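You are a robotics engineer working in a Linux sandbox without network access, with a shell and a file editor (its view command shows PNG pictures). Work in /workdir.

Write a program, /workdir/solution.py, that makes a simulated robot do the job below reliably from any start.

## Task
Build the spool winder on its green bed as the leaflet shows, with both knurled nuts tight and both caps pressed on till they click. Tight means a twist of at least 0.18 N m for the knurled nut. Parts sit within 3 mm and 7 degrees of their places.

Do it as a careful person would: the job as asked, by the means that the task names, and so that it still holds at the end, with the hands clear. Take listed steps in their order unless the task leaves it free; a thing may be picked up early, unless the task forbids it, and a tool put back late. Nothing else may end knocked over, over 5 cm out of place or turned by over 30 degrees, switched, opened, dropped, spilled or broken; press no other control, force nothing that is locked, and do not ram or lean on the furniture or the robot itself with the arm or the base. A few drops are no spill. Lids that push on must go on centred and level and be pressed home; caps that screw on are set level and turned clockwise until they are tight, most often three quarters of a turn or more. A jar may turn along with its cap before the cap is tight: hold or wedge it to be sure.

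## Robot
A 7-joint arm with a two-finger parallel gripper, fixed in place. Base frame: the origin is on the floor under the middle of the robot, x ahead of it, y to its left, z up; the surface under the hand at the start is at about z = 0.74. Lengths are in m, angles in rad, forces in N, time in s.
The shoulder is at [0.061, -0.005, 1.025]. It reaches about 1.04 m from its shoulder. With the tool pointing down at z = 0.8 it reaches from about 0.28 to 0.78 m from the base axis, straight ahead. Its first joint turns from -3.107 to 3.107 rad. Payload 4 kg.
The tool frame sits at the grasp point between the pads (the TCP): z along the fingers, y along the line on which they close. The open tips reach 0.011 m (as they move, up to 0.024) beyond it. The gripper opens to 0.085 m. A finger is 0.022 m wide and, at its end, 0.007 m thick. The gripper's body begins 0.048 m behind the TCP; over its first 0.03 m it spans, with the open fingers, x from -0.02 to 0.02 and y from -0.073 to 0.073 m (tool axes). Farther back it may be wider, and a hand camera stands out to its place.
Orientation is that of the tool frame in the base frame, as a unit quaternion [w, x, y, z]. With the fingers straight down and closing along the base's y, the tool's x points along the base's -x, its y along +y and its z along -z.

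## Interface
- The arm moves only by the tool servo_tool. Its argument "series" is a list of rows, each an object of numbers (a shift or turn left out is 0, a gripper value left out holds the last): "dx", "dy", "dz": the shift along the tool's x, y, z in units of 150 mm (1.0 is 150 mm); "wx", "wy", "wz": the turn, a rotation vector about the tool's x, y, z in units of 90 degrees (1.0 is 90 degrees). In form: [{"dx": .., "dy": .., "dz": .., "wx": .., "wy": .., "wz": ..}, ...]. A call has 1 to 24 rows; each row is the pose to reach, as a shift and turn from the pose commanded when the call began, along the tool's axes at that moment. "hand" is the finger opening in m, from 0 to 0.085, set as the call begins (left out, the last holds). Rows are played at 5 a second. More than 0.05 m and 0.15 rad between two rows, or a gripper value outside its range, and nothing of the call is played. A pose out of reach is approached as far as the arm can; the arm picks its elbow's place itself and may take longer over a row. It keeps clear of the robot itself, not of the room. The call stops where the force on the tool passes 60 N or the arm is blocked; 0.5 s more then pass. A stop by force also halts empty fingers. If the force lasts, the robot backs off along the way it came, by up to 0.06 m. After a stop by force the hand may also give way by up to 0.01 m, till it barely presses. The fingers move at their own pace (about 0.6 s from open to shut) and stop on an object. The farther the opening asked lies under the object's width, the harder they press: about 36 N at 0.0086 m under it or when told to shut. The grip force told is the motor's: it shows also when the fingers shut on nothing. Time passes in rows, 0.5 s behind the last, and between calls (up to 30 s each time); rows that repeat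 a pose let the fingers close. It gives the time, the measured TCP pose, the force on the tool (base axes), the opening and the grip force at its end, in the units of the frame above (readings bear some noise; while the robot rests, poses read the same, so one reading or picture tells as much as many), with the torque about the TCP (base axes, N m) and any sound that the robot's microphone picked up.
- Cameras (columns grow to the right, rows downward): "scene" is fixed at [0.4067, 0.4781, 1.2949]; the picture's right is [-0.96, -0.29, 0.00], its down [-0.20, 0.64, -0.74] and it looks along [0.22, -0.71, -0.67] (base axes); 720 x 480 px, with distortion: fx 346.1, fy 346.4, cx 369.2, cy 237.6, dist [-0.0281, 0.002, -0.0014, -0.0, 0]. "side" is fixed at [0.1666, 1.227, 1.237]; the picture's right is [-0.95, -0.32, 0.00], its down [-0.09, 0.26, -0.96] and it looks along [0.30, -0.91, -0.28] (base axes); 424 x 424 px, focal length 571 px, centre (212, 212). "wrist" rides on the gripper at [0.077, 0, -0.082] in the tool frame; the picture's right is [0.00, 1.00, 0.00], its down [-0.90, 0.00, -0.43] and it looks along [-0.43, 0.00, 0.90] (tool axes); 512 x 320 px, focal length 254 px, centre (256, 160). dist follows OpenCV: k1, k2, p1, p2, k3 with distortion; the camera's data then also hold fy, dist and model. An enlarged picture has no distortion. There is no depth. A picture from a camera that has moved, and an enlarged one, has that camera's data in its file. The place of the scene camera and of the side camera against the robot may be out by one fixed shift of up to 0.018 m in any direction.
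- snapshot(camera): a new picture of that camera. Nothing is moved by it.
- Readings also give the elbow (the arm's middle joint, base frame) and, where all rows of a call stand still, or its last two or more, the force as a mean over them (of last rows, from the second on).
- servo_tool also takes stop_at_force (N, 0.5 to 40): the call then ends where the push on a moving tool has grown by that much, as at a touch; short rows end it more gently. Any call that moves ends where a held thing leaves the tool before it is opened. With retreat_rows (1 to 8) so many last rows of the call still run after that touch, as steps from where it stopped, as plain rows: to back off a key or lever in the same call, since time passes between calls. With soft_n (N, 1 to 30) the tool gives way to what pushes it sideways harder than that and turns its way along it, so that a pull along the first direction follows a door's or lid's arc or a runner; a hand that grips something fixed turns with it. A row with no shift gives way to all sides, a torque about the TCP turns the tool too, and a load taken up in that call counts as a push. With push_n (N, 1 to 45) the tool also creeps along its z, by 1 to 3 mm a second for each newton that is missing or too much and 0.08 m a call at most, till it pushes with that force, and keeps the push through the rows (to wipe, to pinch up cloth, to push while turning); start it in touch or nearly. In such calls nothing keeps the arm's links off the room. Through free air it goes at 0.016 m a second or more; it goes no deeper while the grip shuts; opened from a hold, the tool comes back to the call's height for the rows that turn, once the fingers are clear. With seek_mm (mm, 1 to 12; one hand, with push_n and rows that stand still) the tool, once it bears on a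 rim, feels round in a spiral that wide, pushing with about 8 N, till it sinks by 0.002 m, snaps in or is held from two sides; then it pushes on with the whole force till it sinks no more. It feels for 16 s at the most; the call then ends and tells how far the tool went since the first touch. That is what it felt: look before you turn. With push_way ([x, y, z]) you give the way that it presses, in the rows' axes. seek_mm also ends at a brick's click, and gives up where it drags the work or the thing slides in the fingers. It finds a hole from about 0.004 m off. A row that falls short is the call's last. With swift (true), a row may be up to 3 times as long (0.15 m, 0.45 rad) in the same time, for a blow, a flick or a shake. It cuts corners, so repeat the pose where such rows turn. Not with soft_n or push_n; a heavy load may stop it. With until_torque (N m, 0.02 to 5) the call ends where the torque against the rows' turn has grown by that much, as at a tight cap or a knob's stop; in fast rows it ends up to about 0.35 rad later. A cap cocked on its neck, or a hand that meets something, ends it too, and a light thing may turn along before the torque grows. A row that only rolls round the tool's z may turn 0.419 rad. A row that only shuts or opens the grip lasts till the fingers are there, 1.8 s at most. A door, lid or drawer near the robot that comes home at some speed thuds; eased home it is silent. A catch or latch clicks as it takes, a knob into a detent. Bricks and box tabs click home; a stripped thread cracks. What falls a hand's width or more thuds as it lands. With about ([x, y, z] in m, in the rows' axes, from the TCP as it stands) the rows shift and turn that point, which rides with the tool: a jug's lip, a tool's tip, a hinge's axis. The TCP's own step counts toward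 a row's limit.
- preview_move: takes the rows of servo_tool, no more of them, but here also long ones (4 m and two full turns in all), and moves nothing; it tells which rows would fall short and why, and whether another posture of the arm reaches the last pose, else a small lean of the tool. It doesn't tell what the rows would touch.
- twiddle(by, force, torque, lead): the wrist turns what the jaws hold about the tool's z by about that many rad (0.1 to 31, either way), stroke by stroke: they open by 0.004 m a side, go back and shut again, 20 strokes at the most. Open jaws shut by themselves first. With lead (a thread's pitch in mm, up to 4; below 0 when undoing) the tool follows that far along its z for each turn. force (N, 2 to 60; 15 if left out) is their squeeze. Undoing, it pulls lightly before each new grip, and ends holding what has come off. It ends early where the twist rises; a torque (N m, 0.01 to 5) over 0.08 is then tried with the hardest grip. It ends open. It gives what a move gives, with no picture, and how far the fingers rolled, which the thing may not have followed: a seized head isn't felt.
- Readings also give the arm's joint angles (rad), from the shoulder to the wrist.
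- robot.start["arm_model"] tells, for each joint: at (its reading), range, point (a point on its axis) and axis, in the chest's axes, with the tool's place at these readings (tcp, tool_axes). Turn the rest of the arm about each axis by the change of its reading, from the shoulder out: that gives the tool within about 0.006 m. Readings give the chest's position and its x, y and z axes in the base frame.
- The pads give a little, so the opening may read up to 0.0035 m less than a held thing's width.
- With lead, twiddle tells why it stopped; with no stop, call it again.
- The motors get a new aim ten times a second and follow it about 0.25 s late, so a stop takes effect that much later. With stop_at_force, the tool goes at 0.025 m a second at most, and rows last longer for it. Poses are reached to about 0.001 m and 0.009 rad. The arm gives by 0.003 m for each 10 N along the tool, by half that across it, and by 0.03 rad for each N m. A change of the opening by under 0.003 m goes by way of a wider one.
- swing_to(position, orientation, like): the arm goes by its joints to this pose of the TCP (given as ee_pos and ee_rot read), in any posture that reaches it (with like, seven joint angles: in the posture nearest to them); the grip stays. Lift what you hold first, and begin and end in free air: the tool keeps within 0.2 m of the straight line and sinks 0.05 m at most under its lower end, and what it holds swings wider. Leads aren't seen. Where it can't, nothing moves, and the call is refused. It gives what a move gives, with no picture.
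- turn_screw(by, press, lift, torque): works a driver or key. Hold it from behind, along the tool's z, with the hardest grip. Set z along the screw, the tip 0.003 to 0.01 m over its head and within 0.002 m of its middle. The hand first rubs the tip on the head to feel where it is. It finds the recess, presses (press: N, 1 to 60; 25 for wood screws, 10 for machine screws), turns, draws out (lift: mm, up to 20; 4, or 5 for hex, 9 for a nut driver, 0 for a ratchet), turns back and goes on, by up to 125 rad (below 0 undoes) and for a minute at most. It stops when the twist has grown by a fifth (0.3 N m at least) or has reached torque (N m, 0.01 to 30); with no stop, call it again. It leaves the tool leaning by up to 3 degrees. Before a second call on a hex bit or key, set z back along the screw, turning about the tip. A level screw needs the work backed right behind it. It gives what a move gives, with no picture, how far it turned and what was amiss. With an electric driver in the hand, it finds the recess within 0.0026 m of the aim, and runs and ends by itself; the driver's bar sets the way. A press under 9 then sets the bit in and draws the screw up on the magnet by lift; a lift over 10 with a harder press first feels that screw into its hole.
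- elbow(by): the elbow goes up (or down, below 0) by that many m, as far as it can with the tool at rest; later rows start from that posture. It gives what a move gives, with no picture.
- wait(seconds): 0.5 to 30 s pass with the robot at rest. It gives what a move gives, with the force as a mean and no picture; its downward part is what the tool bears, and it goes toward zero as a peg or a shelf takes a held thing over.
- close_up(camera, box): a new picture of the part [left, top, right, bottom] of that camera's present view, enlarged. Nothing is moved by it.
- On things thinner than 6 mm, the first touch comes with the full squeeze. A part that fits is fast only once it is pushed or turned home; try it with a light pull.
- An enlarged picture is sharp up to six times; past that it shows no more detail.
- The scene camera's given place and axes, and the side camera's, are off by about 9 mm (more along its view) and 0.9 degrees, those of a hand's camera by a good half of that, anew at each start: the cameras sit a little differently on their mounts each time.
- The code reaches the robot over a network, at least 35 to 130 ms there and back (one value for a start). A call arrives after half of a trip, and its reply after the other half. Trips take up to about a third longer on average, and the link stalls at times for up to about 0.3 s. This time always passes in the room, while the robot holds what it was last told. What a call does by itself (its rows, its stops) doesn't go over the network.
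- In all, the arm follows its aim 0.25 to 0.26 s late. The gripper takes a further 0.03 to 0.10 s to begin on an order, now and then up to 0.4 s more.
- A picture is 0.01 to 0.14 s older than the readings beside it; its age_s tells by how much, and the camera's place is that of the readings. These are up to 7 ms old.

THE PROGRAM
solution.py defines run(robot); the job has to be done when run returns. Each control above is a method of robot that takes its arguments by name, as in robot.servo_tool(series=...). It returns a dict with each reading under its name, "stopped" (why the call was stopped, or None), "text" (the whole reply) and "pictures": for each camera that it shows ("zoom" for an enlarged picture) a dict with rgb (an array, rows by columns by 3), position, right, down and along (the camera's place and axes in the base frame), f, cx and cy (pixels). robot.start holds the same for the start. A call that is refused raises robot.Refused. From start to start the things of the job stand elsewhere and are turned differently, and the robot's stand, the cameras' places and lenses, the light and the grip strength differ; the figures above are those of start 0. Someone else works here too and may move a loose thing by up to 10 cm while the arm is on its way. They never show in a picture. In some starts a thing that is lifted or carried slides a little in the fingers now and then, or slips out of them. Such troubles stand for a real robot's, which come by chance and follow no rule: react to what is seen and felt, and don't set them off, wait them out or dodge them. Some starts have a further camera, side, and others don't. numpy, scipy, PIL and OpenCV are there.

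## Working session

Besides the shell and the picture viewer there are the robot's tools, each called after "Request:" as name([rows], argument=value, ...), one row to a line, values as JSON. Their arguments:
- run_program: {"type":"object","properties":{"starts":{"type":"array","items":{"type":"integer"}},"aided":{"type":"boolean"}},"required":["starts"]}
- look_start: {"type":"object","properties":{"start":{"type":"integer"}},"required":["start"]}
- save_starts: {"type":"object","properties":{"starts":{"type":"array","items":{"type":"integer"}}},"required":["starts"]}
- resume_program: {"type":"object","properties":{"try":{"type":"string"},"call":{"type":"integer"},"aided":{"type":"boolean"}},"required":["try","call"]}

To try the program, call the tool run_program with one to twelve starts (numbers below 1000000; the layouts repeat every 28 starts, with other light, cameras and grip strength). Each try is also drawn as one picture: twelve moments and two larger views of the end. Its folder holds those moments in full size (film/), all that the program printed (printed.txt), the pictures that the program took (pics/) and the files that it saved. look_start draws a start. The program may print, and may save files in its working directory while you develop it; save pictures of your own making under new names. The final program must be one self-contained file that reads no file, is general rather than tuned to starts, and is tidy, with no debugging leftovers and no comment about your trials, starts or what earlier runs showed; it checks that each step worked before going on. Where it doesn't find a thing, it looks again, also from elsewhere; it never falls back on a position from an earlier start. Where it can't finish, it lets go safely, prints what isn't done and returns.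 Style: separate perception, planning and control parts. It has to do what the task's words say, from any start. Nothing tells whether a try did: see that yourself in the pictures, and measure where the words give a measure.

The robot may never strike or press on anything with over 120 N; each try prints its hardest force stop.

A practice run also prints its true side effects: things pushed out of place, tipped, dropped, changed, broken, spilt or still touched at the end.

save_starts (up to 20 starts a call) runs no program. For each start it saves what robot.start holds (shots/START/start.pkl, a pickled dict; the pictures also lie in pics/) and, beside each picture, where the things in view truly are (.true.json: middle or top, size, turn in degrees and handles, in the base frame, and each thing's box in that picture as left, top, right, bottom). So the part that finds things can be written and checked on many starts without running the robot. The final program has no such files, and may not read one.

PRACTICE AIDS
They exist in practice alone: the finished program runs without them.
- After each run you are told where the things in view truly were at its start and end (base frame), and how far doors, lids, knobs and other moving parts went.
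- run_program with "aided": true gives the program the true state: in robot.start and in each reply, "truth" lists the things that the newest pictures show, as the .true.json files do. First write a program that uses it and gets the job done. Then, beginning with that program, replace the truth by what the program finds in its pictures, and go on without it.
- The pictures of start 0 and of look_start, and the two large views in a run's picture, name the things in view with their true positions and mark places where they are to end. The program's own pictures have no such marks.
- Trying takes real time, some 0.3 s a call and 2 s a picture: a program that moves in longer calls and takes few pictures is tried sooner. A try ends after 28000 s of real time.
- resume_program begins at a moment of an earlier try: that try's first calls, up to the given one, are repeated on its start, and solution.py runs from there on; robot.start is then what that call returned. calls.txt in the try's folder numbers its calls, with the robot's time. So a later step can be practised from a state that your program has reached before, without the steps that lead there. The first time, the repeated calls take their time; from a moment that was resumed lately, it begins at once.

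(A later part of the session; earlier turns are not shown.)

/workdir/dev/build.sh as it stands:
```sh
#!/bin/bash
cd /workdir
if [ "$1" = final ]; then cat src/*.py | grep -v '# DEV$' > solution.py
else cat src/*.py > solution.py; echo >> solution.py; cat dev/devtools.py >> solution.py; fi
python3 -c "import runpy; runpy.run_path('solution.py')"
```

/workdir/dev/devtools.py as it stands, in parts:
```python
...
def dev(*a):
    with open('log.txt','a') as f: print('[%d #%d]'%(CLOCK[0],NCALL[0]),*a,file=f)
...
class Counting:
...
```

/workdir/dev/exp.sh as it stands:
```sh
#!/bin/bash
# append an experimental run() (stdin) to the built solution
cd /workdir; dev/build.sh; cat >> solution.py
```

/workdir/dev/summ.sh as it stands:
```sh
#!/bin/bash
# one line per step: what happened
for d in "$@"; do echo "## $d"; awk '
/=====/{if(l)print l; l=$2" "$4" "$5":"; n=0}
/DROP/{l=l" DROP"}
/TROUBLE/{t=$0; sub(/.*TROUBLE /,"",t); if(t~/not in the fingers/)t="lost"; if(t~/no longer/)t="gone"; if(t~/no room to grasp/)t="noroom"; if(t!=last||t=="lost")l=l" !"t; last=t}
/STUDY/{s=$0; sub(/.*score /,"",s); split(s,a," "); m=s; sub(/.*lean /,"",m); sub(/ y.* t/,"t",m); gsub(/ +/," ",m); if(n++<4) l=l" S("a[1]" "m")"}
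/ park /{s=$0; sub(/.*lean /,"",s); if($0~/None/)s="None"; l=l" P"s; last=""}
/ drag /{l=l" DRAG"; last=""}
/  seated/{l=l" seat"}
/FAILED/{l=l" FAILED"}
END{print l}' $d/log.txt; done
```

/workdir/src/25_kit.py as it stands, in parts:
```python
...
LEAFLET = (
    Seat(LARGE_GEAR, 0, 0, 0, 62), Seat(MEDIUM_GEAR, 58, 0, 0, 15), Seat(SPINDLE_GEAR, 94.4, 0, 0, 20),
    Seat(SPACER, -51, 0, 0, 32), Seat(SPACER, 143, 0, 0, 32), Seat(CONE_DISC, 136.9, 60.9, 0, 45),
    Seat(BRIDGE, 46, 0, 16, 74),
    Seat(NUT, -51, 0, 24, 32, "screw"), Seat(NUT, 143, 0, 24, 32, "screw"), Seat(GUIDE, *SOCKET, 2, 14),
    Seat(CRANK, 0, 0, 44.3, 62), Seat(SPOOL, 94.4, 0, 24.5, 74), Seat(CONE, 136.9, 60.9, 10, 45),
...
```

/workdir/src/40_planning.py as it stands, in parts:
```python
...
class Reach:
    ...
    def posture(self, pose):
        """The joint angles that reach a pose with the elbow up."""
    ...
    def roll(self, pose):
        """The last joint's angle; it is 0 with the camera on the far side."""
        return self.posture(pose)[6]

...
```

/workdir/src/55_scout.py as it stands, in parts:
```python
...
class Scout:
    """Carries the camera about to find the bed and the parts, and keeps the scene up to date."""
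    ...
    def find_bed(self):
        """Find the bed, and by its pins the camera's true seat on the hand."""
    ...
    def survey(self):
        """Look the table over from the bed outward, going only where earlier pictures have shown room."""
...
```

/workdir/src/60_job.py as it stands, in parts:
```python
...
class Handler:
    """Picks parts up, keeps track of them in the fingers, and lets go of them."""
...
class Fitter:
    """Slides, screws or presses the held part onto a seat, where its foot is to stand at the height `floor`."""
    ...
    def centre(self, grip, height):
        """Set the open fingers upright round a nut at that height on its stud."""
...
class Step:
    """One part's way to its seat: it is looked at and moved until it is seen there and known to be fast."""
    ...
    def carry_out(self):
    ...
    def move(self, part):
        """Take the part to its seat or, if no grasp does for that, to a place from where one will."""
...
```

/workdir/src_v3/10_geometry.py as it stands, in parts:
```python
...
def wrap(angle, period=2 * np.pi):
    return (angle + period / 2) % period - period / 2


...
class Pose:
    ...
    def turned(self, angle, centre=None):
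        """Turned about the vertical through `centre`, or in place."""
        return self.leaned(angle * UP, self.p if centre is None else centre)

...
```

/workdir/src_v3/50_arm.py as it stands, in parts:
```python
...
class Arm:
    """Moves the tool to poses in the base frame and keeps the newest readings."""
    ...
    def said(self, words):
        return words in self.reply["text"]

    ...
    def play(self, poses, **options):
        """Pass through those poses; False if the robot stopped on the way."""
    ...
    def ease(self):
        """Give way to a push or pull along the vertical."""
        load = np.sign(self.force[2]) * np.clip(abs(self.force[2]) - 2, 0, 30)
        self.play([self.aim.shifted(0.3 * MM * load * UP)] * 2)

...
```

```bash
cd /workdir; grep -v -E 'END|elbow|out of reach' runs/027_start6/log.txt | cut -c1-170 | tail -40
```

```text
[1549 #786]    >> taken [0.0, 0.1, 0.4] 0.0847
[1549 #786] ===== thread guide
[1549 #786] TROUBLE there is no clear way
[1549 #787]   truth [([0.74, -0.205, 0.774], -90.0, 0)] tool [0.78 0.59 0.91]
[1554 #790] TROUBLE there is no clear way
[1554 #791]   truth [([0.74, -0.205, 0.774], -90.0, 0)] tool [0.78 0.59 0.94]
[1558 #794] TROUBLE there is no clear way
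[1558 #795]   truth [([0.74, -0.205, 0.774], -90.0, 0)] tool [0.78 0.59 0.97]
[1562 #798] TROUBLE there is no clear way
[1562 #799]   truth [([0.74, -0.205, 0.774], -90.0, 0)] tool [0.78 0.59 1.  ]
[1567 #802] TROUBLE there is no clear way
[1567 #803]   truth [([0.74, -0.205, 0.774], -90.0, 0)] tool [0.78 0.59 1.03]
[1571 #806] TROUBLE there is no clear way
[1571 #807]   truth [([0.74, -0.205, 0.774], -90.0, 0)] tool [0.78 0.59 1.05]
[1575 #810] TROUBLE there is no clear way
[1575 #811]   truth [([0.74, -0.205, 0.774], -90.0, 0)] tool [0.78 0.59 1.09]
[1580 #814] TROUBLE there is no clear way
[1580 #815]   truth [([0.74, -0.205, 0.774], -90.0, 0)] tool [0.78 0.59 1.12]
[1584 #818] TROUBLE there is no clear way
[1584 #819]   truth [([0.74, -0.205, 0.774], -90.0, 0)] tool [0.78 0.59 1.15]
[1588 #822] TROUBLE there is no clear way
[1588 #823]   truth [([0.74, -0.205, 0.774], -90.0, 0)] tool [0.78 0.59 1.18]
[1592 #826] TROUBLE there is no clear way
[1592 #827]   truth [([0.74, -0.205, 0.774], -90.0, 0)] tool [0.78 0.59 1.21]
[1597 #830] TROUBLE there is no clear way
[1597 #831]   truth [([0.74, -0.205, 0.774], -90.0, 0)] tool [0.78 0.59 1.23]
[1597 #831] FAILED thread guide the thread guide could not be fitted
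[1602 #834] cpu 3
```

```bash
cd /workdir; rm -f dev/hook.json; dev/build.sh final; grep -c dev solution.py; grep -n dev solution.py; wc solution.py; awk 'length>120' solution.py | wc -l
```

```text
0
  2386  13477 115103 solution.py
15
```

Request:
run_program(starts=[114,117,118,120])

```text
start 114: the program ran to its end; ended at 1129 s after 500 calls; force stops 0; side effects: none; picture: runs/028_start114/film.png
truly, at the start (base frame, m): large gear middle [0.614, 0.048, 0.767], turned -96.0 degrees; medium gear middle [0.44, 0.079, 0.748], turned -118.0 degrees; spindle gear middle [0.745, -0.04, 0.777], turned 180.0 degrees; gear bridge middle [0.69, -0.17, 0.756], turned -90.0 degrees; spacer middle [0.674, -0.025, 0.748], turned 10.0 degrees; spacer middle [0.65, -0.37, 0.748], turned 103.0 degrees; crank handle middle [0.519, 0.026, 0.76], turned -91.0 degrees; bare spool middle [0.394, -0.25, 0.76], turned 144.0 degrees; thread guide middle [0.69, -0.455, 0.774], turned -90.0 degrees; cone disc middle [0.507, -0.499, 0.745], turned -6.0 degrees; silk cone middle [0.63, -0.434, 0.777], turned 21.0 degrees; knurled nut middle [0.312, -0.338, 0.747], turned 129.0 degrees; knurled nut middle [0.712, -0.344, 0.747], turned -158.0 degrees; crank cap middle [0.446, -0.243, 0.747], turned 152.0 degrees; spool cap middle [0.643, -0.187, 0.747], turned -148.0 degrees; floss card middle [0.509, 0.247, 0.763], turned -90.0 degrees
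truly, at the end (base frame, m): large gear middle [0.53, -0.115, 0.779], turned -89.0 degrees; medium gear middle [0.53, -0.173, 0.76], turned 141.0 degrees; spindle gear middle [0.53, -0.21, 0.789], turned 120.0 degrees; gear bridge middle [0.53, -0.162, 0.772], turned -90.0 degrees; spacer middle [0.53, -0.259, 0.76], turned -32.0 degrees; spacer middle [0.529, -0.064, 0.76], turned 102.0 degrees; crank handle middle [0.53, -0.138, 0.816], turned -89.0 degrees; bare spool middle [0.53, -0.21, 0.798], turned 118.0 degrees; thread guide middle [0.597, -0.182, 0.786], turned -89.0 degrees; cone disc middle [0.591, -0.252, 0.757], turned -16.0 degrees; silk cone middle [0.59, -0.252, 0.799], turned 41.0 degrees; knurled nut middle [0.53, -0.064, 0.783], turned -40.0 degrees; knurled nut middle [0.53, -0.258, 0.783], turned 30.0 degrees; crank cap middle [0.53, -0.115, 0.814], turned 172.0 degrees; spool cap middle [0.53, -0.21, 0.826], turned -168.0 degrees; spool winder leaflet middle [0.882, -0.192, 0.873], turned -90.0 degrees
The spool winder is built.

start 117: the program ran to its end; ended at 1272 s after 541 calls; force stops 0; side effects: none; picture: runs/028_start117/film.png
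truly, at the start (base frame, m): large gear middle [0.5, 0.405, 0.767], turned 69.0 degrees; medium gear middle [0.656, 0.286, 0.748], turned -147.0 degrees; spindle gear middle [0.575, 0.294, 0.777], turned -177.0 degrees; gear bridge middle [0.74, 0.08, 0.756], turned -90.0 degrees; spacer middle [0.453, -0.168, 0.748], turned -126.0 degrees; spacer middle [0.42, 0.045, 0.748], turned 122.0 degrees; crank handle middle [0.487, 0.24, 0.76], turned -12.0 degrees; bare spool middle [0.498, -0.039, 0.76], turned -4.0 degrees; thread guide middle [0.74, -0.205, 0.774], turned -90.0 degrees; cone disc middle [0.38, -0.154, 0.745], turned 6.0 degrees; silk cone middle [0.799, -0.211, 0.777], turned 173.0 degrees; knurled nut middle [0.749, -0.087, 0.747], turned -29.0 degrees; knurled nut middle [0.792, -0.033, 0.747], turned 70.0 degrees; crank cap middle [0.774, 0.273, 0.747], turned -76.0 degrees; spool cap middle [0.693, -0.076, 0.747], turned -95.0 degrees
truly, at the end (base frame, m): large gear middle [0.58, 0.135, 0.779], turned -91.0 degrees; medium gear middle [0.58, 0.077, 0.76], turned -94.0 degrees; spindle gear middle [0.58, 0.04, 0.789], turned 47.0 degrees; gear bridge middle [0.58, 0.088, 0.772], turned -90.0 degrees; spacer middle [0.581, 0.186, 0.76], turned -7.0 degrees; spacer middle [0.58, -0.008, 0.76], turned 73.0 degrees; crank handle middle [0.58, 0.112, 0.816], turned -90.0 degrees; bare spool middle [0.58, 0.04, 0.798], turned -63.0 degrees; thread guide middle [0.647, 0.068, 0.786], turned -91.0 degrees; cone disc middle [0.642, -0.002, 0.757], turned 36.0 degrees; silk cone middle [0.642, -0.002, 0.799], turned -167.0 degrees; knurled nut middle [0.58, 0.186, 0.783], turned 120.0 degrees; knurled nut middle [0.58, -0.008, 0.783], turned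 -94.0 degrees; crank cap middle [0.58, 0.135, 0.814], turned -56.0 degrees; spool cap middle [0.58, 0.04, 0.826], turned -74.0 degrees; spool winder leaflet middle [0.923, 0.063, 0.873], turned -91.0 degrees
The spool winder is built.

start 118: the program ran to its end; ended at 1620 s after 728 calls; force stops 0; side effects: none; picture: runs/028_start118/film.png
truly, at the start (base frame, m): large gear middle [0.508, 0.269, 0.767], turned 95.0 degrees; medium gear middle [0.727, 0.357, 0.748], turned 48.0 degrees; spindle gear middle [0.658, 0.277, 0.777], turned -41.0 degrees; gear bridge middle [0.74, 0.08, 0.756], turned -90.0 degrees; spacer middle [0.789, -0.042, 0.748], turned 143.0 degrees; spacer middle [0.677, -0.181, 0.748], turned 125.0 degrees; crank handle middle [0.582, 0.355, 0.76], turned 154.0 degrees; bare spool middle [0.726, -0.103, 0.76], turned -1.0 degrees; thread guide middle [0.74, -0.205, 0.774], turned -90.0 degrees; cone disc middle [0.851, -0.236, 0.745], turned -77.0 degrees; silk cone middle [0.639, -0.262, 0.777], turned 19.0 degrees; knurled nut middle [0.602, -0.195, 0.747], turned -130.0 degrees; knurled nut middle [0.602, -0.126, 0.747], turned 2.0 degrees; crank cap middle [0.484, 0.113, 0.747], turned -36.0 degrees; spool cap middle [0.426, 0.039, 0.747], turned 90.0 degrees; floss card middle [0.559, 0.497, 0.763], turned -90.0 degrees
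truly, at the end (base frame, m): large gear middle [0.58, 0.135, 0.779], turned 90.0 degrees; medium gear middle [0.58, 0.077, 0.76], turned 100.0 degrees; spindle gear middle [0.58, 0.041, 0.789], turned 31.0 degrees; gear bridge middle [0.581, 0.088, 0.772], turned -90.0 degrees; spacer middle [0.58, 0.187, 0.76], turned 52.0 degrees; spacer middle [0.58, -0.007, 0.76], turned 178.0 degrees; crank handle middle [0.58, 0.112, 0.816], turned -91.0 degrees; bare spool middle [0.58, 0.041, 0.798], turned 49.0 degrees; thread guide middle [0.647, 0.068, 0.786], turned -89.0 degrees; cone disc middle [0.64, -0.001, 0.757], turned 150.0 degrees; silk cone middle [0.64, -0.002, 0.799], turned -20.0 degrees; knurled nut middle [0.58, 0.186, 0.783], turned 49.0 degrees; knurled nut middle [0.58, -0.008, 0.783], turned 142.0 degrees; crank cap middle [0.58, 0.135, 0.814], turned -35.0 degrees; spool cap middle [0.58, 0.041, 0.826], turned 80.0 degrees; spool winder leaflet middle [0.932, 0.069, 0.873], turned -90.0 degrees
knurled nut: it is not in the fingers
knurled nut: it is not in the fingers
knurled nut: it is not in the fingers
knurled nut: it is no longer where it was
The spool winder is built.

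start 120: the program ran to its end; ended at 1583 s after 581 calls; force stops 0; side effects: none; picture: runs/028_start120/film.png
truly, at the start (base frame, m): large gear middle [0.47, 0.24, 0.767], turned -161.0 degrees; medium gear middle [0.367, 0.029, 0.748], turned -153.0 degrees; spindle gear middle [0.681, 0.257, 0.777], turned 95.0 degrees; gear bridge middle [0.692, -0.016, 0.756], turned -91.0 degrees; spacer middle [0.425, 0.105, 0.748], turned -60.0 degrees; spacer middle [0.555, -0.398, 0.748], turned 13.0 degrees; crank handle middle [0.616, 0.15, 0.76], turned 118.0 degrees; bare spool middle [0.421, -0.096, 0.76], turned 4.0 degrees; thread guide middle [0.69, -0.305, 0.774], turned -90.0 degrees; cone disc middle [0.738, -0.105, 0.745], turned 74.0 degrees; silk cone middle [0.463, -0.293, 0.777], turned -169.0 degrees; knurled nut middle [0.674, -0.183, 0.747], turned 73.0 degrees; knurled nut middle [0.605, -0.331, 0.747], turned 75.0 degrees; crank cap middle [0.44, -0.014, 0.747], turned -166.0 degrees; spool cap middle [0.536, -0.176, 0.747], turned -13.0 degrees
truly, at the end (base frame, m): large gear middle [0.53, 0.036, 0.779], turned 90.0 degrees; medium gear middle [0.53, -0.022, 0.76], turned 119.0 degrees; spindle gear middle [0.53, -0.059, 0.789], turned -29.0 degrees; gear bridge middle [0.53, -0.01, 0.772], turned -90.0 degrees; spacer middle [0.529, -0.108, 0.76], turned -109.0 degrees; spacer middle [0.531, 0.087, 0.76], turned 21.0 degrees; crank handle middle [0.53, 0.012, 0.816], turned -90.0 degrees; bare spool middle [0.529, -0.06, 0.798], turned -36.0 degrees; thread guide middle [0.597, -0.032, 0.786], turned -89.0 degrees; cone disc middle [0.592, -0.102, 0.757], turned 63.0 degrees; silk cone middle [0.59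, -0.102, 0.799], turned -149.0 degrees; knurled nut middle [0.53, -0.108, 0.783], turned -13.0 degrees; knurled nut middle [0.53, 0.086, 0.783], turned -88.0 degrees; crank cap middle [0.53, 0.035, 0.814], turned -137.0 degrees; spool cap middle [0.53, -0.059, 0.826], turned -23.0 degrees; spool winder leaflet middle [0.879, -0.02, 0.873], turned -90.0 degrees
knurled nut: it is no longer where it was
The spool winder is built.
```

```bash
cd /workdir; ls runs | tail -6; cat > /dev/null; cp solution.py dev/final_028.py; ls runs/028_start118; grep -c . runs/028_start118/calls.txt; grep -n twiddle runs/028_start118/calls.txt
```

```text
026_start4
027_start6
028_start114
028_start117
028_start118
028_start120
calls.txt
film
film.png
pics
printed.txt
solution.py
728
331:331 618.4 s twiddle
334:334 691.7 s twiddle
338:338 729.4 s twiddle
571:571 1275.4 s twiddle
574:574 1349.0 s twiddle
578:578 1386.8 s twiddle
```

View /workdir/runs/028_start118/film.png

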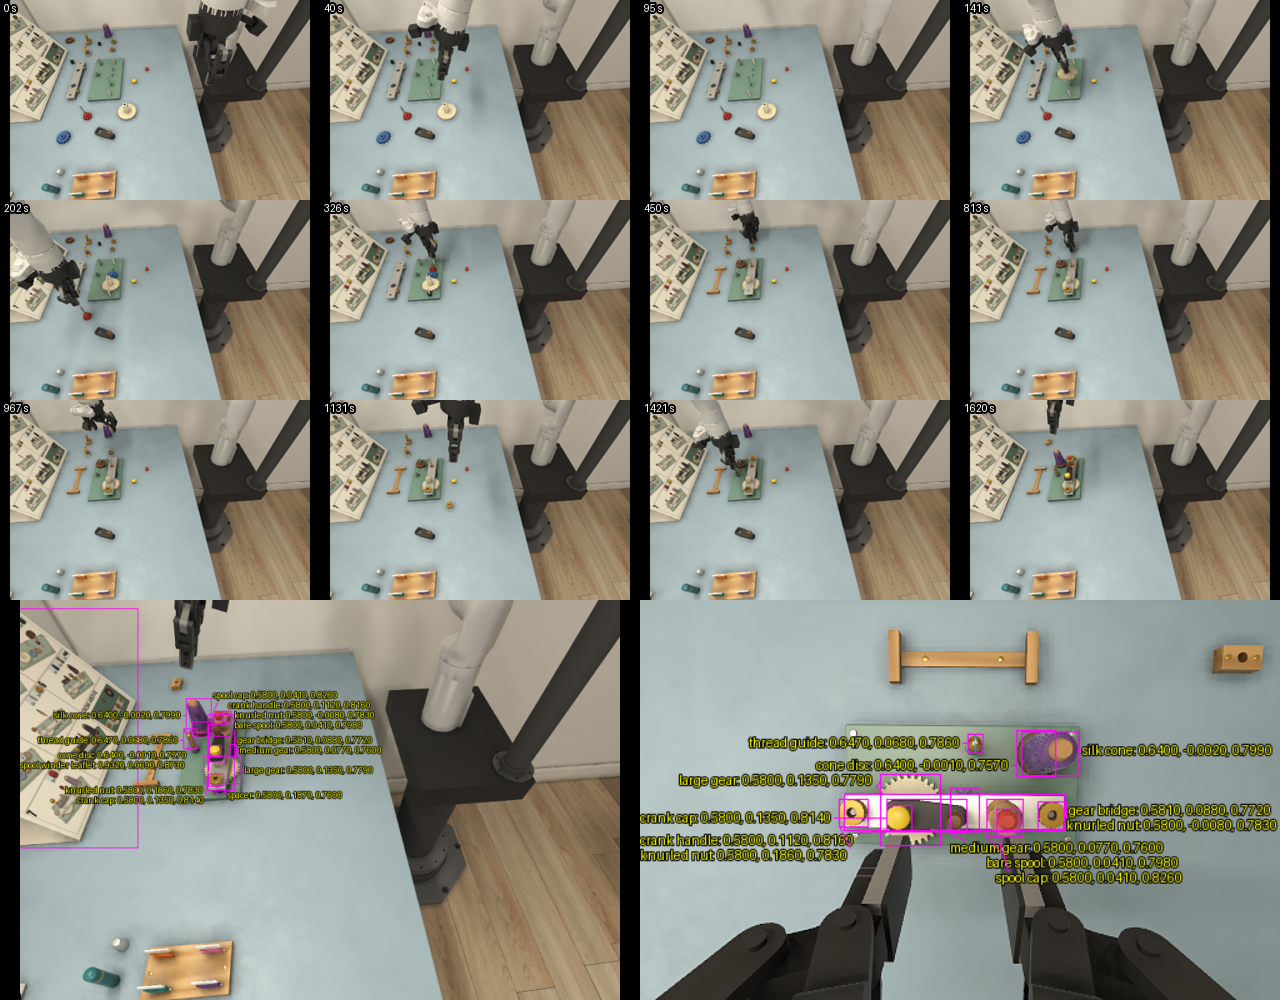

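```bash
cd /workdir; ls dev/hook.json 2>/dev/null; dev/build.sh; tail -3 solution.py | cut -c1-80
```

```text
def dev_truth(arm,kind):
    if 'truth' not in arm.robot.start: return
    r=arm.robot.snapshot(camera='scene'); dev('  truth',[(t['centre'],t['yaw'],t
```

Request:
run_program(starts=[118,120], aided=true)

```text
start 118: the program ran to its end; ended at 1118 s after 492 calls; force stops 0; side effects: none; picture: runs/029_start118/film.png
truly, at the start (base frame, m): large gear middle [0.508, 0.269, 0.767], turned 95.0 degrees; medium gear middle [0.727, 0.357, 0.748], turned 48.0 degrees; spindle gear middle [0.658, 0.277, 0.777], turned -41.0 degrees; gear bridge middle [0.74, 0.08, 0.756], turned -90.0 degrees; spacer middle [0.789, -0.042, 0.748], turned 143.0 degrees; spacer middle [0.677, -0.181, 0.748], turned 125.0 degrees; crank handle middle [0.582, 0.355, 0.76], turned 154.0 degrees; bare spool middle [0.726, -0.103, 0.76], turned -1.0 degrees; thread guide middle [0.74, -0.205, 0.774], turned -90.0 degrees; cone disc middle [0.851, -0.236, 0.745], turned -77.0 degrees; silk cone middle [0.639, -0.262, 0.777], turned 19.0 degrees; knurled nut middle [0.602, -0.195, 0.747], turned -130.0 degrees; knurled nut middle [0.602, -0.126, 0.747], turned 2.0 degrees; crank cap middle [0.484, 0.113, 0.747], turned -36.0 degrees; spool cap middle [0.426, 0.039, 0.747], turned 90.0 degrees; floss card middle [0.559, 0.497, 0.763], turned -90.0 degrees
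truly, at the end (base frame, m): large gear middle [0.58, 0.135, 0.779], turned 89.0 degrees; medium gear middle [0.58, 0.077, 0.76], turned 99.0 degrees; spindle gear middle [0.58, 0.041, 0.789], turned 33.0 degrees; gear bridge middle [0.579, 0.088, 0.772], turned -90.0 degrees; spacer middle [0.58, -0.008, 0.76], turned 173.0 degrees; spacer middle [0.58, 0.187, 0.76], turned 47.0 degrees; crank handle middle [0.579, 0.112, 0.816], turned -91.0 degrees; bare spool middle [0.58, 0.041, 0.798], turned 69.0 degrees; thread guide middle [0.647, 0.069, 0.786], turned -89.0 degrees; cone disc middle [0.64, -0.001, 0.757], turned 149.0 degrees; silk cone middle [0.64, -0.001, 0.799], turned -30.0 degrees; knurled nut middle [0.58, 0.186, 0.783], turned 54.0 degrees; knurled nut middle [0.58, -0.008, 0.783], turned 141.0 degrees; crank cap middle [0.58, 0.135, 0.814], turned -36.0 degrees; spool cap middle [0.58, 0.041, 0.826], turned 80.0 degrees; spool winder leaflet middle [0.932, 0.069, 0.873], turned -90.0 degrees
The spool winder is built.

start 120: the program ran to its end; ended at 1993 s after 617 calls; force stops 0; side effects: none; picture: runs/029_start120/film.png
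truly, at the start (base frame, m): large gear middle [0.47, 0.24, 0.767], turned -161.0 degrees; medium gear middle [0.367, 0.029, 0.748], turned -153.0 degrees; spindle gear middle [0.681, 0.257, 0.777], turned 95.0 degrees; gear bridge middle [0.692, -0.016, 0.756], turned -91.0 degrees; spacer middle [0.425, 0.105, 0.748], turned -60.0 degrees; spacer middle [0.555, -0.398, 0.748], turned 13.0 degrees; crank handle middle [0.616, 0.15, 0.76], turned 118.0 degrees; bare spool middle [0.421, -0.096, 0.76], turned 4.0 degrees; thread guide middle [0.69, -0.305, 0.774], turned -90.0 degrees; cone disc middle [0.738, -0.105, 0.745], turned 74.0 degrees; silk cone middle [0.463, -0.293, 0.777], turned -169.0 degrees; knurled nut middle [0.674, -0.183, 0.747], turned 73.0 degrees; knurled nut middle [0.605, -0.331, 0.747], turned 75.0 degrees; crank cap middle [0.44, -0.014, 0.747], turned -166.0 degrees; spool cap middle [0.536, -0.176, 0.747], turned -13.0 degrees
truly, at the end (base frame, m): large gear middle [0.53, 0.036, 0.779], turned 90.0 degrees; medium gear middle [0.53, -0.023, 0.76], turned 79.0 degrees; spindle gear middle [0.53, -0.06, 0.789], turned -30.0 degrees; gear bridge middle [0.53, -0.011, 0.772], turned -90.0 degrees; spacer middle [0.53, -0.108, 0.76], turned -110.0 degrees; spacer middle [0.53, 0.087, 0.76], turned 14.0 degrees; crank handle middle [0.53, 0.012, 0.816], turned -90.0 degrees; bare spool middle [0.53, -0.06, 0.798], turned -27.0 degrees; thread guide middle [0.597, -0.032, 0.786], turned -89.0 degrees; cone disc middle [0.59, -0.102, 0.757], turned 63.0 degrees; silk cone middle [0.592, -0.103, 0.799], turned -149.0 degrees; knurled nut middle [0.53, -0.108, 0.783], turned -151.0 degrees; knurled nut middle [0.53, 0.086, 0.783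], turned -97.0 degrees; crank cap middle [0.53, 0.035, 0.814], turned 134.0 degrees; spool cap middle [0.53, -0.06, 0.826], turned -13.0 degrees; spool winder leaflet middle [0.879, -0.02, 0.873], turned -90.0 degrees
medium gear: the fingers met something on the way down
medium gear: it is no longer where it was
knurled nut: it does not get tight
knurled nut: it does not get tight
The spool winder is built.
```

```bash
cd /workdir; dev/summ.sh runs/029*
```

```text
## runs/029_start118
#79] large gear: seat
#99] medium gear: seat
#125] spindle gear: seat
#148] spacer : seat
#176] spacer : seat
#199] cone disc: seat
#227] gear bridge: seat
#254] knurled nut: seat
#303] knurled nut: seat
#349] thread guide: seat
#369] crank handle: seat
#392] bare spool: seat
#417] silk cone: seat
#440] crank cap: seat
#461] spool cap: seat
## runs/029_start120
#74] large gear: seat
#100] medium gear: !the fingers met something on the way down !gone S(0.80 0 err[ 0 -1 0]t0) seat
#159] spindle gear: seat
#185] spacer : seat
#213] spacer : seat
#235] cone disc: seat
#260] gear bridge: seat
#284] knurled nut: !it does not get tight seat seat
#378] knurled nut: seat seat
#473] thread guide: seat
#494] crank handle: seat
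#517] bare spool: seat
#539] silk cone: seat
#564] crank cap: seat
#587] spool cap: seat
```

```bash
cd /workdir; awk '/===== knurled nut/{p=1} /===== thread/{p=0} p{print}' runs/029_start120/log.txt | grep -v -E 'elbow|measure' | cut -c1-330 | head -75; grep -n twiddle runs/028_start120/calls.txt | tr '\n' ' '
```

```text
[485 #284] ===== knurled nut
[493 #288]  grasp heading 135 tilt 0 lean 0 [ 0.    0.   19.27]
[502 #295]  gripped 0.0259 19.9 [-0.1  0.3  1. ]
[516 #299]    >> out of reach, approached as far as the arm can: row 1 [-0.3, -0.7, -1.5] 0.0259
[516 #300]   held knurled nut d [ 0.38  0.05 -0.35] [-0.04  1.47  0.  ] s0.91 err[ 0 -1  0] y0 t1 0.0259
[521 #305]    >> stopped in row 4: touch [0.4, 0.5, 1.1] 0.0255
[521 #305]  lowered [ 0.23 -0.4   7.21] [0.4 0.5 1.1]
[532 #309]    >> stopped in row 4: touch [0.9, 1.2, 1.4] 0.0255
[532 #309]  caught True 6.120419723811166 [0.9 1.2 1.4]
[597 #314]    >> fingers rolled: 14.137 | strokes: 6 [0.4, 0.8, 0.5] 0.0392
[597 #314]  twiddled [-0.21  0.21  4.83]
[670 #317]    >> fingers rolled: 15.533 | strokes: 6 [-0.4, 0.0, -0.3] 0.038
[670 #317]  twiddled [-0.01  0.21  2.43]
[736 #322]    >> fingers rolled: 7.47 | strokes: 6 [-0.3, -0.5, -0.2] 0.0385
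[736 #322]  twiddled [0.14 0.56 4.63]
[821 #326]    >> fingers rolled: 11.118 | strokes: 8 [-0.4, -0.3, 0.3] 0.0387
[821 #326]  twiddled [0.72 0.26 5.43]
[901 #330]    >> fingers rolled: 10.804 | strokes: 7 [0.5, 0.9, -0.3] 0.0387
[901 #330]  twiddled [-0.08 -0.17  5.13]
[970 #333]    >> fingers rolled: 6.772 | strokes: 7 [0.3, -0.1, -1.1] 0.0387
[970 #333]  twiddled [-1.26 -0.42  3.23]
[1036 #336]    >> fingers rolled: 12.758 | strokes: 6 [-0.5, 0.9, -0.4] 0.0391
[1036 #336]  twiddled [0.37 0.85 5.33]
[1101 #339]    >> fingers rolled: 5.934 | strokes: 7 | stopped: the twist at the wrist rose to the torque asked for [-0.7, -0.4, 0.5] 0.0383
[1101 #339]  twiddled [0.32 0.47 3.13]
[1112 #344]  tight? 0.13 -0.2962428558086687 [0.04, 0.01, 0.13]
[1112 #344] TROUBLE it does not get tight
[1112 #345]   truth [([0.674, -0.183, 0.747], 73.0, 0), ([0.53, 0.086, 0.783], -97.0, 0)] tool [0.53 0.09 0.8 ]
[1113 #346]    >> stopped in row 3: touch [1.4, 0.9, -0.1] 0.0248
[1119 #351]   seated knurled nut d [ 0.24 -0.19  0.41] -0.0 s0.75 p0.86 err[0 0 0] y0 t0
[1128 #356]  grasp heading -135 tilt 0 lean 0 [ 0.    0.   19.27]
[1135 #362]  gripped 0.0253 19.6 [-0.2  1.1  1. ]
[1137 #363]    >> stopped in row 2: touch [-0.5, 0.3, -0.4] 0.0253
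[1177 #369]    >> fingers rolled: 5.376 | strokes: 4 | stopped: the twist at the wrist rose to the torque asked for [0.0, 0.0, -1.2] 0.0385
[1177 #369]  twiddled [ 0.1  -0.2   0.53]
[1182 #373]  tight? 0.21 -0.008253260322036216 [-0.01, 0.01, 0.03]
[1188 #378]   seated knurled nut d [ 0.48 -0.28  1.75] -0.0 s0.84 p0.85 err[0 0 2] y0 t0
[1188 #378] ===== knurled nut
[1197 #383]  grasp heading 165 tilt 0 lean 0 [ 0.    0.   19.27]
[1204 #388]  gripped 0.0259 19.8 [0.2 0.3 0.1]
[1215 #392]    >> out of reach, approached as far as the arm can: row 1 [0.0, -0.9, -1.0] 0.0258
[1216 #394]   held knurled nut d [ 0.16  0.05 -0.09] [ 0.08 -0.32  0.  ] s0.89 err[ 0 -1  0] y0 t1 0.0258
[1219 #397]    >> stopped in row 4: touch [0.4, 0.4, -0.1] 0.0258
[1219 #397]  lowered [-0.09 -0.27  7.68] [ 0.4  0.4 -0.1]
[1230 #401]    >> stopped in row 4: touch [-0.3, -0.3, 0.3] 0.0252
[1230 #401]  caught True 6.4772025521443455 [-0.3 -0.3  0.3]
[1296 #408]    >> fingers rolled: 14.137 | strokes: 6 [0.7, 0.6, -0.4] 0.0382
[1296 #408]  twiddled [ 0.43 -0.12  4.33]
[1370 #411]    >> fingers rolled: 15.708 | strokes: 6 [-0.1, -0.5, 0.2] 0.0382
[1370 #411]  twiddled [ 0.8  -0.3   1.13]
[1420 #414]    >> fingers rolled: 3.84 | strokes: 6 | stopped: the twist at the wrist rose to the torque asked for [0.0, -0.1, 0.6] 0.0384
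[1420 #414]  twiddled [-0.02  0.33  1.53]
[1427 #418]    >> out of reach, approached as far as the arm can: row 1 [0.6, -0.2, 0.6] 0.0374
[1433 #420]  tight? 0.24 -0.3009277614223409 [-0.02, -0.06, 0.08]
[1464 #425]    >> fingers rolled: 2.496 | strokes: 3 [0.3, -0.7, -0.2] 0.0379
[1464 #425]  twiddled [0.07 0.18 0.23]
[1500 #429]    >> fingers rolled: 2.496 | strokes: 5 [0.6, -0.1, -0.4] 0.0393
[1500 #429]  twiddled [ 1.01 -0.38  0.83]
[1530 #432]    >> fingers rolled: 2.496 | strokes: 3 [-0.6, -0.2, 0.5] 0.0399
[1530 #432]  twiddled [0.06 0.61 0.83]
[1561 #437]    >> fingers rolled: 2.496 | strokes: 4 [-0.4, 0.4, 0.1] 0.0394
[1561 #437]  twiddled [ 0.19 -1.54  0.13]
[1590 #441]    >> fingers rolled: 2.496 | strokes: 4 [-0.8, -0.3, 0.2] 0.0391
[1590 #441]  twiddled [ 0.6   0.38 -0.07]
[1590 #441] TROUBLE it does not get tight
[1590 #442]   truth [([0.53, -0.108, 0.783], -148.0, 0), ([0.53, 0.086, 0.783], -97.0, 0)] tool [ 0.53 -0.11  0.8 ]
[1594 #446]   seated knurled nut d [ 0.18 -0.27  0.29] 0.0 s0.87 p0.88 err[0 0 0] y0 t0
[1603 #451]  grasp heading 135 tilt 0 lean 0 [ 0.    0.   19.27]
[1610 #456]  gripped 0.0254 19.4 [-0.5 -0.1  0.3]
[1611 #457]    >> stopped in row 2: touch [-0.3, 0.1, -1.5] 0.0254
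[1676 #461]    >> fingers rolled: 9.268 | strokes: 8 [0.5, -0.7, 0.1] 0.0388
[1676 #461]  twiddled [ 0.58 -0.03  1.73]
[1744 #464]    >> fingers rolled: 5.184 | strokes: 7 | stopped: the twist at the wrist rose to the torque asked for [-0.5, 0.3, 1.3] 0.0386
[1744 #464]  twiddled [-0.01 -0.02  1.33]
[1748 #468]  tight? 0.15 5.3438542257921995e-06 [-0.01, 0.02, 0.03]
310:310 583.3 s twiddle 313:313 656.4 s twiddle 319:319 698.5 s twiddle 328:328 739.1 s twiddle 331:331 783.9 s twiddle 334:334 812.8 s twiddle 337:337 855.4 s twiddle 402:402 1045.9 s twiddle 405:405 1119.2 s twiddle 409:409 1186.8 s twiddle 412:412 1236.6 s twiddle 422:422 1281.0 s twiddle 425:425 1309.2 s twiddle 430:430 1333.4 s twiddle 434:434 1352.7 s twiddle 
```

```bash
cd /workdir; cat > dev/nut_exp.py <<'E'
def run(robot):
    robot = Counting(robot)
    arm = Arm(robot); scout = Scout(arm); scout.find_bed(); scout.survey(); handler = Handler(arm, scout)
    def yaw(spot):
        r=robot.snapshot(camera='scene')
        t=min((t for t in r['truth'] if t['name']=='knurled nut'),key=lambda t:np.linalg.norm(np.array(t['centre'][:2])-spot[:2]))
        return t['yaw']
    plans=[[(0.025,12,t) for t in (0.1,0.14,0.18,0.21,0.24,0.28)]+[(0.1,6,t) for t in (0.18,0.22,0.26,0.3)]+[(0.3,4,t) for t in (0.18,0.22,0.26,0.3,0.35)],
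           [(0.1,6,t) for t in (0.1,0.14,0.18,0.21,0.24,0.28)]+[(0.05,24,t) for t in (0.18,0.22,0.26,0.3)]+[(0.2,8,t) for t in (0.18,0.22,0.26,0.3,0.35)]]
    def tighten(self):
        arm, grip = self.arm, self.arm.hold.grip
        height = float(np.clip(self.height, 0, 8)); arm.ease()
        for k in range(2):
            self.centre(grip, height); arm.run("twiddle", by=[31,13][k], force=15, torque=0.06, lead=1.25); height=float(np.clip(self.height,0,height))
            dev('YAW',yaw(self.spot))
        for k in range(4):
            self.centre(grip, 0.3); arm.run("twiddle", by=10, force=15, torque=0.06, lead=1.25); dev('YAW',yaw(self.spot))
            if arm.said('rose'): break
        for step,n,t in plans.pop(0):
            self.centre(grip,0.0)
            if arm.reach.roll(arm.aim) < 0.0: arm.move(arm.aim.turned(1.5))
            arm.grip(0); s=arm.aim; m0=arm.twist; w0=arm.opening
            arm.play([s.turned(-step*k) for k in range(1,n+1)],until_torque=t)
            dev('TEST step',step,'ask',t,'m0',m0,'w',w0,arm.opening,'stopped',arm.said('torque grew'),'turned %.0f'%np.degrees(wrap(arm.tool.yaw-s.yaw)),'m',arm.twist,'F',arm.force,'grip',arm.reply['grip_force'],'nut',yaw(self.spot))
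        for t in (0.2,0.24,0.28):
            self.centre(grip,0.0); arm.run("twiddle", by=2.5, force=15, torque=t, lead=1.25); dev('TEST twiddle',t,arm.said('rose'),'nut',yaw(self.spot))
        self.tight=True
    Fitter.tighten=tighten
    for i in (3,4,6,7,8):
        dev('=====',LEAFLET[i].kind.name); Step(handler,LEAFLET[i]).carry_out()
E
dev/exp.sh < dev/nut_exp.py
```

```text
(no output)
```

Request:
run_program(starts=[120], aided=true)

```text
start 120: the program crashed; ended at 894 s after 466 calls; force stops 0; side effects: none; picture: runs/030_start120/film.png
truly, at the start (base frame, m): large gear middle [0.47, 0.24, 0.767], turned -161.0 degrees; medium gear middle [0.367, 0.029, 0.748], turned -153.0 degrees; spindle gear middle [0.681, 0.257, 0.777], turned 95.0 degrees; gear bridge middle [0.692, -0.016, 0.756], turned -91.0 degrees; spacer middle [0.425, 0.105, 0.748], turned -60.0 degrees; spacer middle [0.555, -0.398, 0.748], turned 13.0 degrees; crank handle middle [0.616, 0.15, 0.76], turned 118.0 degrees; bare spool middle [0.421, -0.096, 0.76], turned 4.0 degrees; thread guide middle [0.69, -0.305, 0.774], turned -90.0 degrees; cone disc middle [0.738, -0.105, 0.745], turned 74.0 degrees; silk cone middle [0.463, -0.293, 0.777], turned -169.0 degrees; knurled nut middle [0.674, -0.183, 0.747], turned 73.0 degrees; knurled nut middle [0.605, -0.331, 0.747], turned 75.0 degrees; crank cap middle [0.44, -0.014, 0.747], turned -166.0 degrees; spool cap middle [0.536, -0.176, 0.747], turned -13.0 degrees
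truly, at the end (base frame, m): large gear middle [0.47, 0.24, 0.767], turned -161.0 degrees; medium gear middle [0.367, 0.029, 0.748], turned -153.0 degrees; spindle gear middle [0.681, 0.257, 0.777], turned 95.0 degrees; gear bridge middle [0.529, -0.011, 0.772], turned -90.0 degrees; spacer middle [0.53, -0.108, 0.76], turned -80.0 degrees; spacer middle [0.53, 0.086, 0.76], turned -56.0 degrees; crank handle middle [0.616, 0.15, 0.76], turned 118.0 degrees; bare spool middle [0.421, -0.096, 0.76], turned 4.0 degrees; thread guide middle [0.69, -0.305, 0.774], turned -90.0 degrees; cone disc middle [0.738, -0.105, 0.745], turned 74.0 degrees; silk cone middle [0.463, -0.293, 0.777], turned -169.0 degrees; knurled nut middle [0.674, -0.183, 0.747], turned 73.0 degrees; knurled nut middle [0.53, 0.086, 0.783], turned -87.0 degrees; crank cap middle [0.44, -0.014, 0.747], turned -166.0 degrees; spool cap middle [0.536, -0.176, 0.747], turned -13.0 degrees; spool winder leaflet middle [0.879, -0.02, 0.873], turned -90.0 degrees
spacer: it is no longer where it was
spacer: it is not in the fingers
knurled nut: the arm was stopped on its way
knurled nut: the arm was stopped on its way
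knurled nut: the arm was stopped on its way
knurled nut: the arm was stopped on its way
knurled nut: the arm was stopped on its way
knurled nut: the arm was stopped on its way
knurled nut: the arm was stopped on its way
knurled nut: the arm was stopped on its way
knurled nut: the arm was stopped on its way
knurled nut: the arm was stopped on its way
knurled nut: the arm was stopped on its way
knurled nut: the arm was stopped on its way
knurled nut: the arm was stopped on its way
knurled nut: the arm was stopped on its way
knurled nut: the arm was stopped on its way
knurled nut: the arm was stopped on its way
knurled nut: the arm was stopped on its way
knurled nut: the arm was stopped on its way
knurled nut: the arm was stopped on its way
knurled nut: the arm was stopped on its way
Traceback (most recent call last):
  File "solution.py", line 2558, in run
    dev('=====',LEAFLET[i].kind.name); Step(handler,LEAFLET[i]).carry_out()
                                       ~~~~~~~~~~~~~~~~~~~~~~~~~~~~~~~~~~^^
  File "solution.py", line 2336, in carry_out
    raise Trouble(f"the {self.seat.kind.name} could not be fitted")
<run_path>.Trouble: the knurled nut could not be fitted
```

```bash
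cd /workdir; grep -E 'TEST|YAW|fingers rolled|=====' runs/030_start120/log.txt | cut -c1-170
```

```text
[116 #72] ===== spacer
[231 #133] ===== spacer
[338 #189] ===== gear bridge
[374 #211] ===== knurled nut
[490 #241]    >> fingers rolled: 14.137 | strokes: 6 [0.1, 0.2, -0.3] 0.0397
[490 #242] YAW -88.0
[552 #245]    >> fingers rolled: 12.392 | strokes: 5 [0.8, -0.5, -0.6] 0.0391
[552 #246] YAW -84.0
[594 #249]    >> fingers rolled: 5.62 | strokes: 4 | stopped: the twist at the wrist rose to the torque asked for [0.2, 0.1, 0.2] 0.0384
[594 #250] YAW -72.0
[607 #259] TEST step 0.025 ask 0.1 m0 -0.08 w 0.0251 0.0251 stopped True turned -3 m -0.11 F [ 0.   0.4 -0.3] grip 19.8 nut -72.0
[619 #265] TEST step 0.025 ask 0.14 m0 0.03 w 0.0263 0.0246 stopped False turned -17 m 0.1 F [-2.6  1.   0.4] grip 19.9 nut -74.0
[627 #272] TEST step 0.025 ask 0.18 m0 0.04 w 0.0246 0.0246 stopped True turned -4 m -0.02 F [ 0.  -0.7  0.6] grip 19.6 nut -78.0
[637 #280] TEST step 0.025 ask 0.21 m0 -0.02 w 0.0251 0.0251 stopped True turned -6 m 0.09 F [-0.2  0.6  0.8] grip 19.9 nut -83.0
[642 #285] TEST step 0.025 ask 0.24 m0 -0.04 w 0.0246 0.0246 stopped True turned -2 m -0.1 F [-0.3 -0.3 -1. ] grip 19.8 nut -84.0
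[650 #290] TEST step 0.025 ask 0.28 m0 0.02 w 0.025 0.026 stopped False turned -17 m 0.13 F [-0.2 -0.2  0.1] grip 20.0 nut -85.0
[660 #297] TEST step 0.1 ask 0.18 m0 0.11 w 0.025 0.025 stopped True turned -1 m 0.0 F [0.  0.4 0.2] grip 19.6 nut -85.0
[667 #302] TEST step 0.1 ask 0.22 m0 0.05 w 0.0256 0.025 stopped True turned -34 m 0.04 F [-0.1 -0.1  0. ] grip 20.0 nut -85.0
[674 #307] TEST step 0.1 ask 0.26 m0 0.14 w 0.0248 0.0248 stopped False turned -34 m 0.15 F [0.3 0.  0.6] grip 19.4 nut -86.0
[681 #313] TEST step 0.1 ask 0.3 m0 0.01 w 0.025 0.025 stopped False turned -34 m -0.07 F [-0.5  0.2  0.2] grip 20.4 nut -86.0
[691 #319] TEST step 0.3 ask 0.18 m0 0.02 w 0.026 0.0248 stopped True turned -22 m -0.03 F [-0.1 -0.5  0.1] grip 20.1 nut -86.0
[699 #326] TEST step 0.3 ask 0.22 m0 0.13 w 0.0252 0.0248 stopped False turned -68 m 0.08 F [0.1 1.3 1.3] grip 19.9 nut -86.0
[712 #335] TEST step 0.3 ask 0.26 m0 -0.02 w 0.0254 0.025 stopped True turned -51 m 0.01 F [-0.4 -0.1  0.2] grip 19.8 nut -86.0
[721 #343] TEST step 0.3 ask 0.3 m0 0.1 w 0.0249 0.0247 stopped False turned -69 m 0.03 F [-2.1 -1.   1.4] grip 19.6 nut -86.0
[733 #350] TEST step 0.3 ask 0.35 m0 -0.01 w 0.0263 0.0263 stopped False turned -69 m 0.01 F [-0.8 -0.3  1.1] grip 19.7 nut -86.0
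[750 #355]    >> fingers rolled: 0.297 | strokes: 2 | stopped: the twist at the wrist rose to the torque asked for [-0.5, 0.3, 0.6] 0.0391
[750 #356] TEST twiddle 0.2 True nut -87.0
[763 #359]    >> fingers rolled: 0.017 | strokes: 2 | stopped: the twist at the wrist rose to the torque asked for [0.0, 0.1, 0.9] 0.0383
[763 #360] TEST twiddle 0.24 True nut -87.0
[777 #363]    >> fingers rolled: 2.496 | strokes: 2 [0.3, 0.9, -0.3] 0.0381
[777 #364] TEST twiddle 0.28 False nut -87.0
[782 #369] ===== knurled nut
```

```bash
cd /workdir; awk '/#364\]/{p=1} p{print}' runs/030_start120/log.txt | cut -c1-420 | head -24; tail -4 runs/030_start120/log.txt | cut -c1-300
```

```text
[777 #364] TEST twiddle 0.28 False nut -87.0
[782 #369]   seated knurled nut d [-0.23 -0.06 -0.23] -0.0 s0.80 p0.91 err[0 0 0] y0 t0
[782 #369] ===== knurled nut
[786 #370]    >> out of reach, approached as far as the arm can: row 11 (row 11: joint 6, 7 at its end (1 is at the shoulder); short by 0.004 m and 0.035 rad) [-0.1, 0.0, 0.4] 0.034
[786 #370] TROUBLE the arm was stopped on its way
[786 #371]   truth [([0.674, -0.183, 0.747], 73.0, 0), ([0.53, 0.086, 0.783], -87.0, 0)] tool [0.56 0.04 0.85]
[791 #374]    >> out of reach, approached as far as the arm can: row 3 (row 3: joint 6, 7 at its end (1 is at the shoulder); short by 0.007 m and 0.0 rad) [0.1, 0.5, -0.5] 0.043
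[792 #375]    >> out of reach, approached as far as the arm can: row 4 (row 4: joint 6, 7 at its end (1 is at the shoulder); short by 0.004 m and 0.052 rad) [-0.4, 0.1, -0.6] 0.043
[792 #375] TROUBLE the arm was stopped on its way
[792 #376]   truth [([0.674, -0.183, 0.747], 73.0, 0), ([0.53, 0.086, 0.783], -87.0, 0)] tool [0.55 0.03 0.92]
[796 #378]    >> out of reach, approached as far as the arm can: row 6 (row 6: joint 6, 7 at its end (1 is at the shoulder); short by 0.006 m and 0.0 rad) [-0.3, -0.1, 0.0] 0.0519
[797 #379]    >> out of reach, approached as far as the arm can: row 2 (row 2: joint 6, 7 at its end (1 is at the shoulder); short by 0.025 m and 0.0 rad) [-0.4, -0.2, 0.0] 0.0519
[798 #380]    >> out of reach, approached as far as the arm can: row 3 (row 3: joint 6, 7 at its end (1 is at the shoulder); short by 0.005 m and 0.035 rad) [0.0, 0.8, -0.3] 0.0519
[798 #380] TROUBLE the arm was stopped on its way
[798 #381]   truth [([0.674, -0.183, 0.747], 73.0, 0), ([0.53, 0.086, 0.783], -87.0, 0)] tool [0.55 0.03 0.96]
[802 #383]    >> out of reach, approached as far as the arm can: row 6 (row 6: joint 6, 7 at its end (1 is at the shoulder); short by 0.006 m and 0.0 rad) [-0.8, 0.6, -0.1] 0.0612
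[803 #384]    >> out of reach, approached as far as the arm can: row 2 (row 2: joint 6, 7 at its end (1 is at the shoulder); short by 0.025 m and 0.0 rad) [0.3, 0.0, -0.6] 0.0612
[805 #385]    >> out of reach, approached as far as the arm can: row 5 (row 5: joint 6, 7 at its end (1 is at the shoulder); short by 0.006 m and 0.087 rad) [0.0, 0.0, -0.1] 0.0612
[805 #385] TROUBLE the arm was stopped on its way
[805 #386]   truth [([0.674, -0.183, 0.747], 73.0, 0), ([0.53, 0.086, 0.783], -87.0, 0)] tool [0.54 0.02 1.  ]
[808 #388]    >> out of reach, approached as far as the arm can: row 4 (row 4: joint 6, 7 at its end (1 is at the shoulder); short by 0.006 m and 0.0 rad) [1.1, 0.2, -0.7] 0.0699
[809 #389]    >> out of reach, approached as far as the arm can: row 2 (row 2: joint 6, 7 at its end (1 is at the shoulder); short by 0.025 m and 0.0 rad) [-0.5, 1.0, -0.4] 0.0699
[810 #390]    >> out of reach, approached as far as the arm can: row 3 (row 3: joint 6, 7 at its end (1 is at the shoulder); short by 0.008 m and 0.052 rad) [-0.2, -0.6, 0.1] 0.0699
[810 #390] TROUBLE the arm was stopped on its way
[890 #464]    >> out of reach, approached as far as the arm can: row 1 (row 1: joint 6, 7 at its end (1 is at the shoulder); short by 0.008 m and 0.0 rad) [0.1, -0.4, -0.2] 0.0852
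[893 #465]    >> out of reach, approached as far as the arm can: row 5 (row 5: joint 6, 7 at its end (1 is at the shoulder); short by 0.004 m and 0.052 rad) [-0.1, 0.0, -0.7] 0.0852
[893 #465] TROUBLE the arm was stopped on its way
[893 #466]   truth [([0.674, -0.183, 0.747], 73.0, 0), ([0.53, 0.086, 0.783], -87.0, 0)] tool [ 0.54 -0.09  1.1 ]
```

```bash
cd /workdir; cat > /tmp/e.py <<'E'
def run(robot):
    arm=Arm(robot)
    print('true',np.round(robot.start['joint angles'],2),'model',np.round(arm.reach.posture(arm.tool),2),arm.tool.p,robot.start['elbow'])
    print(robot.start['arm_model']['range'])
E
dev/exp.sh < /tmp/e.py
```

```text
(no output)
```

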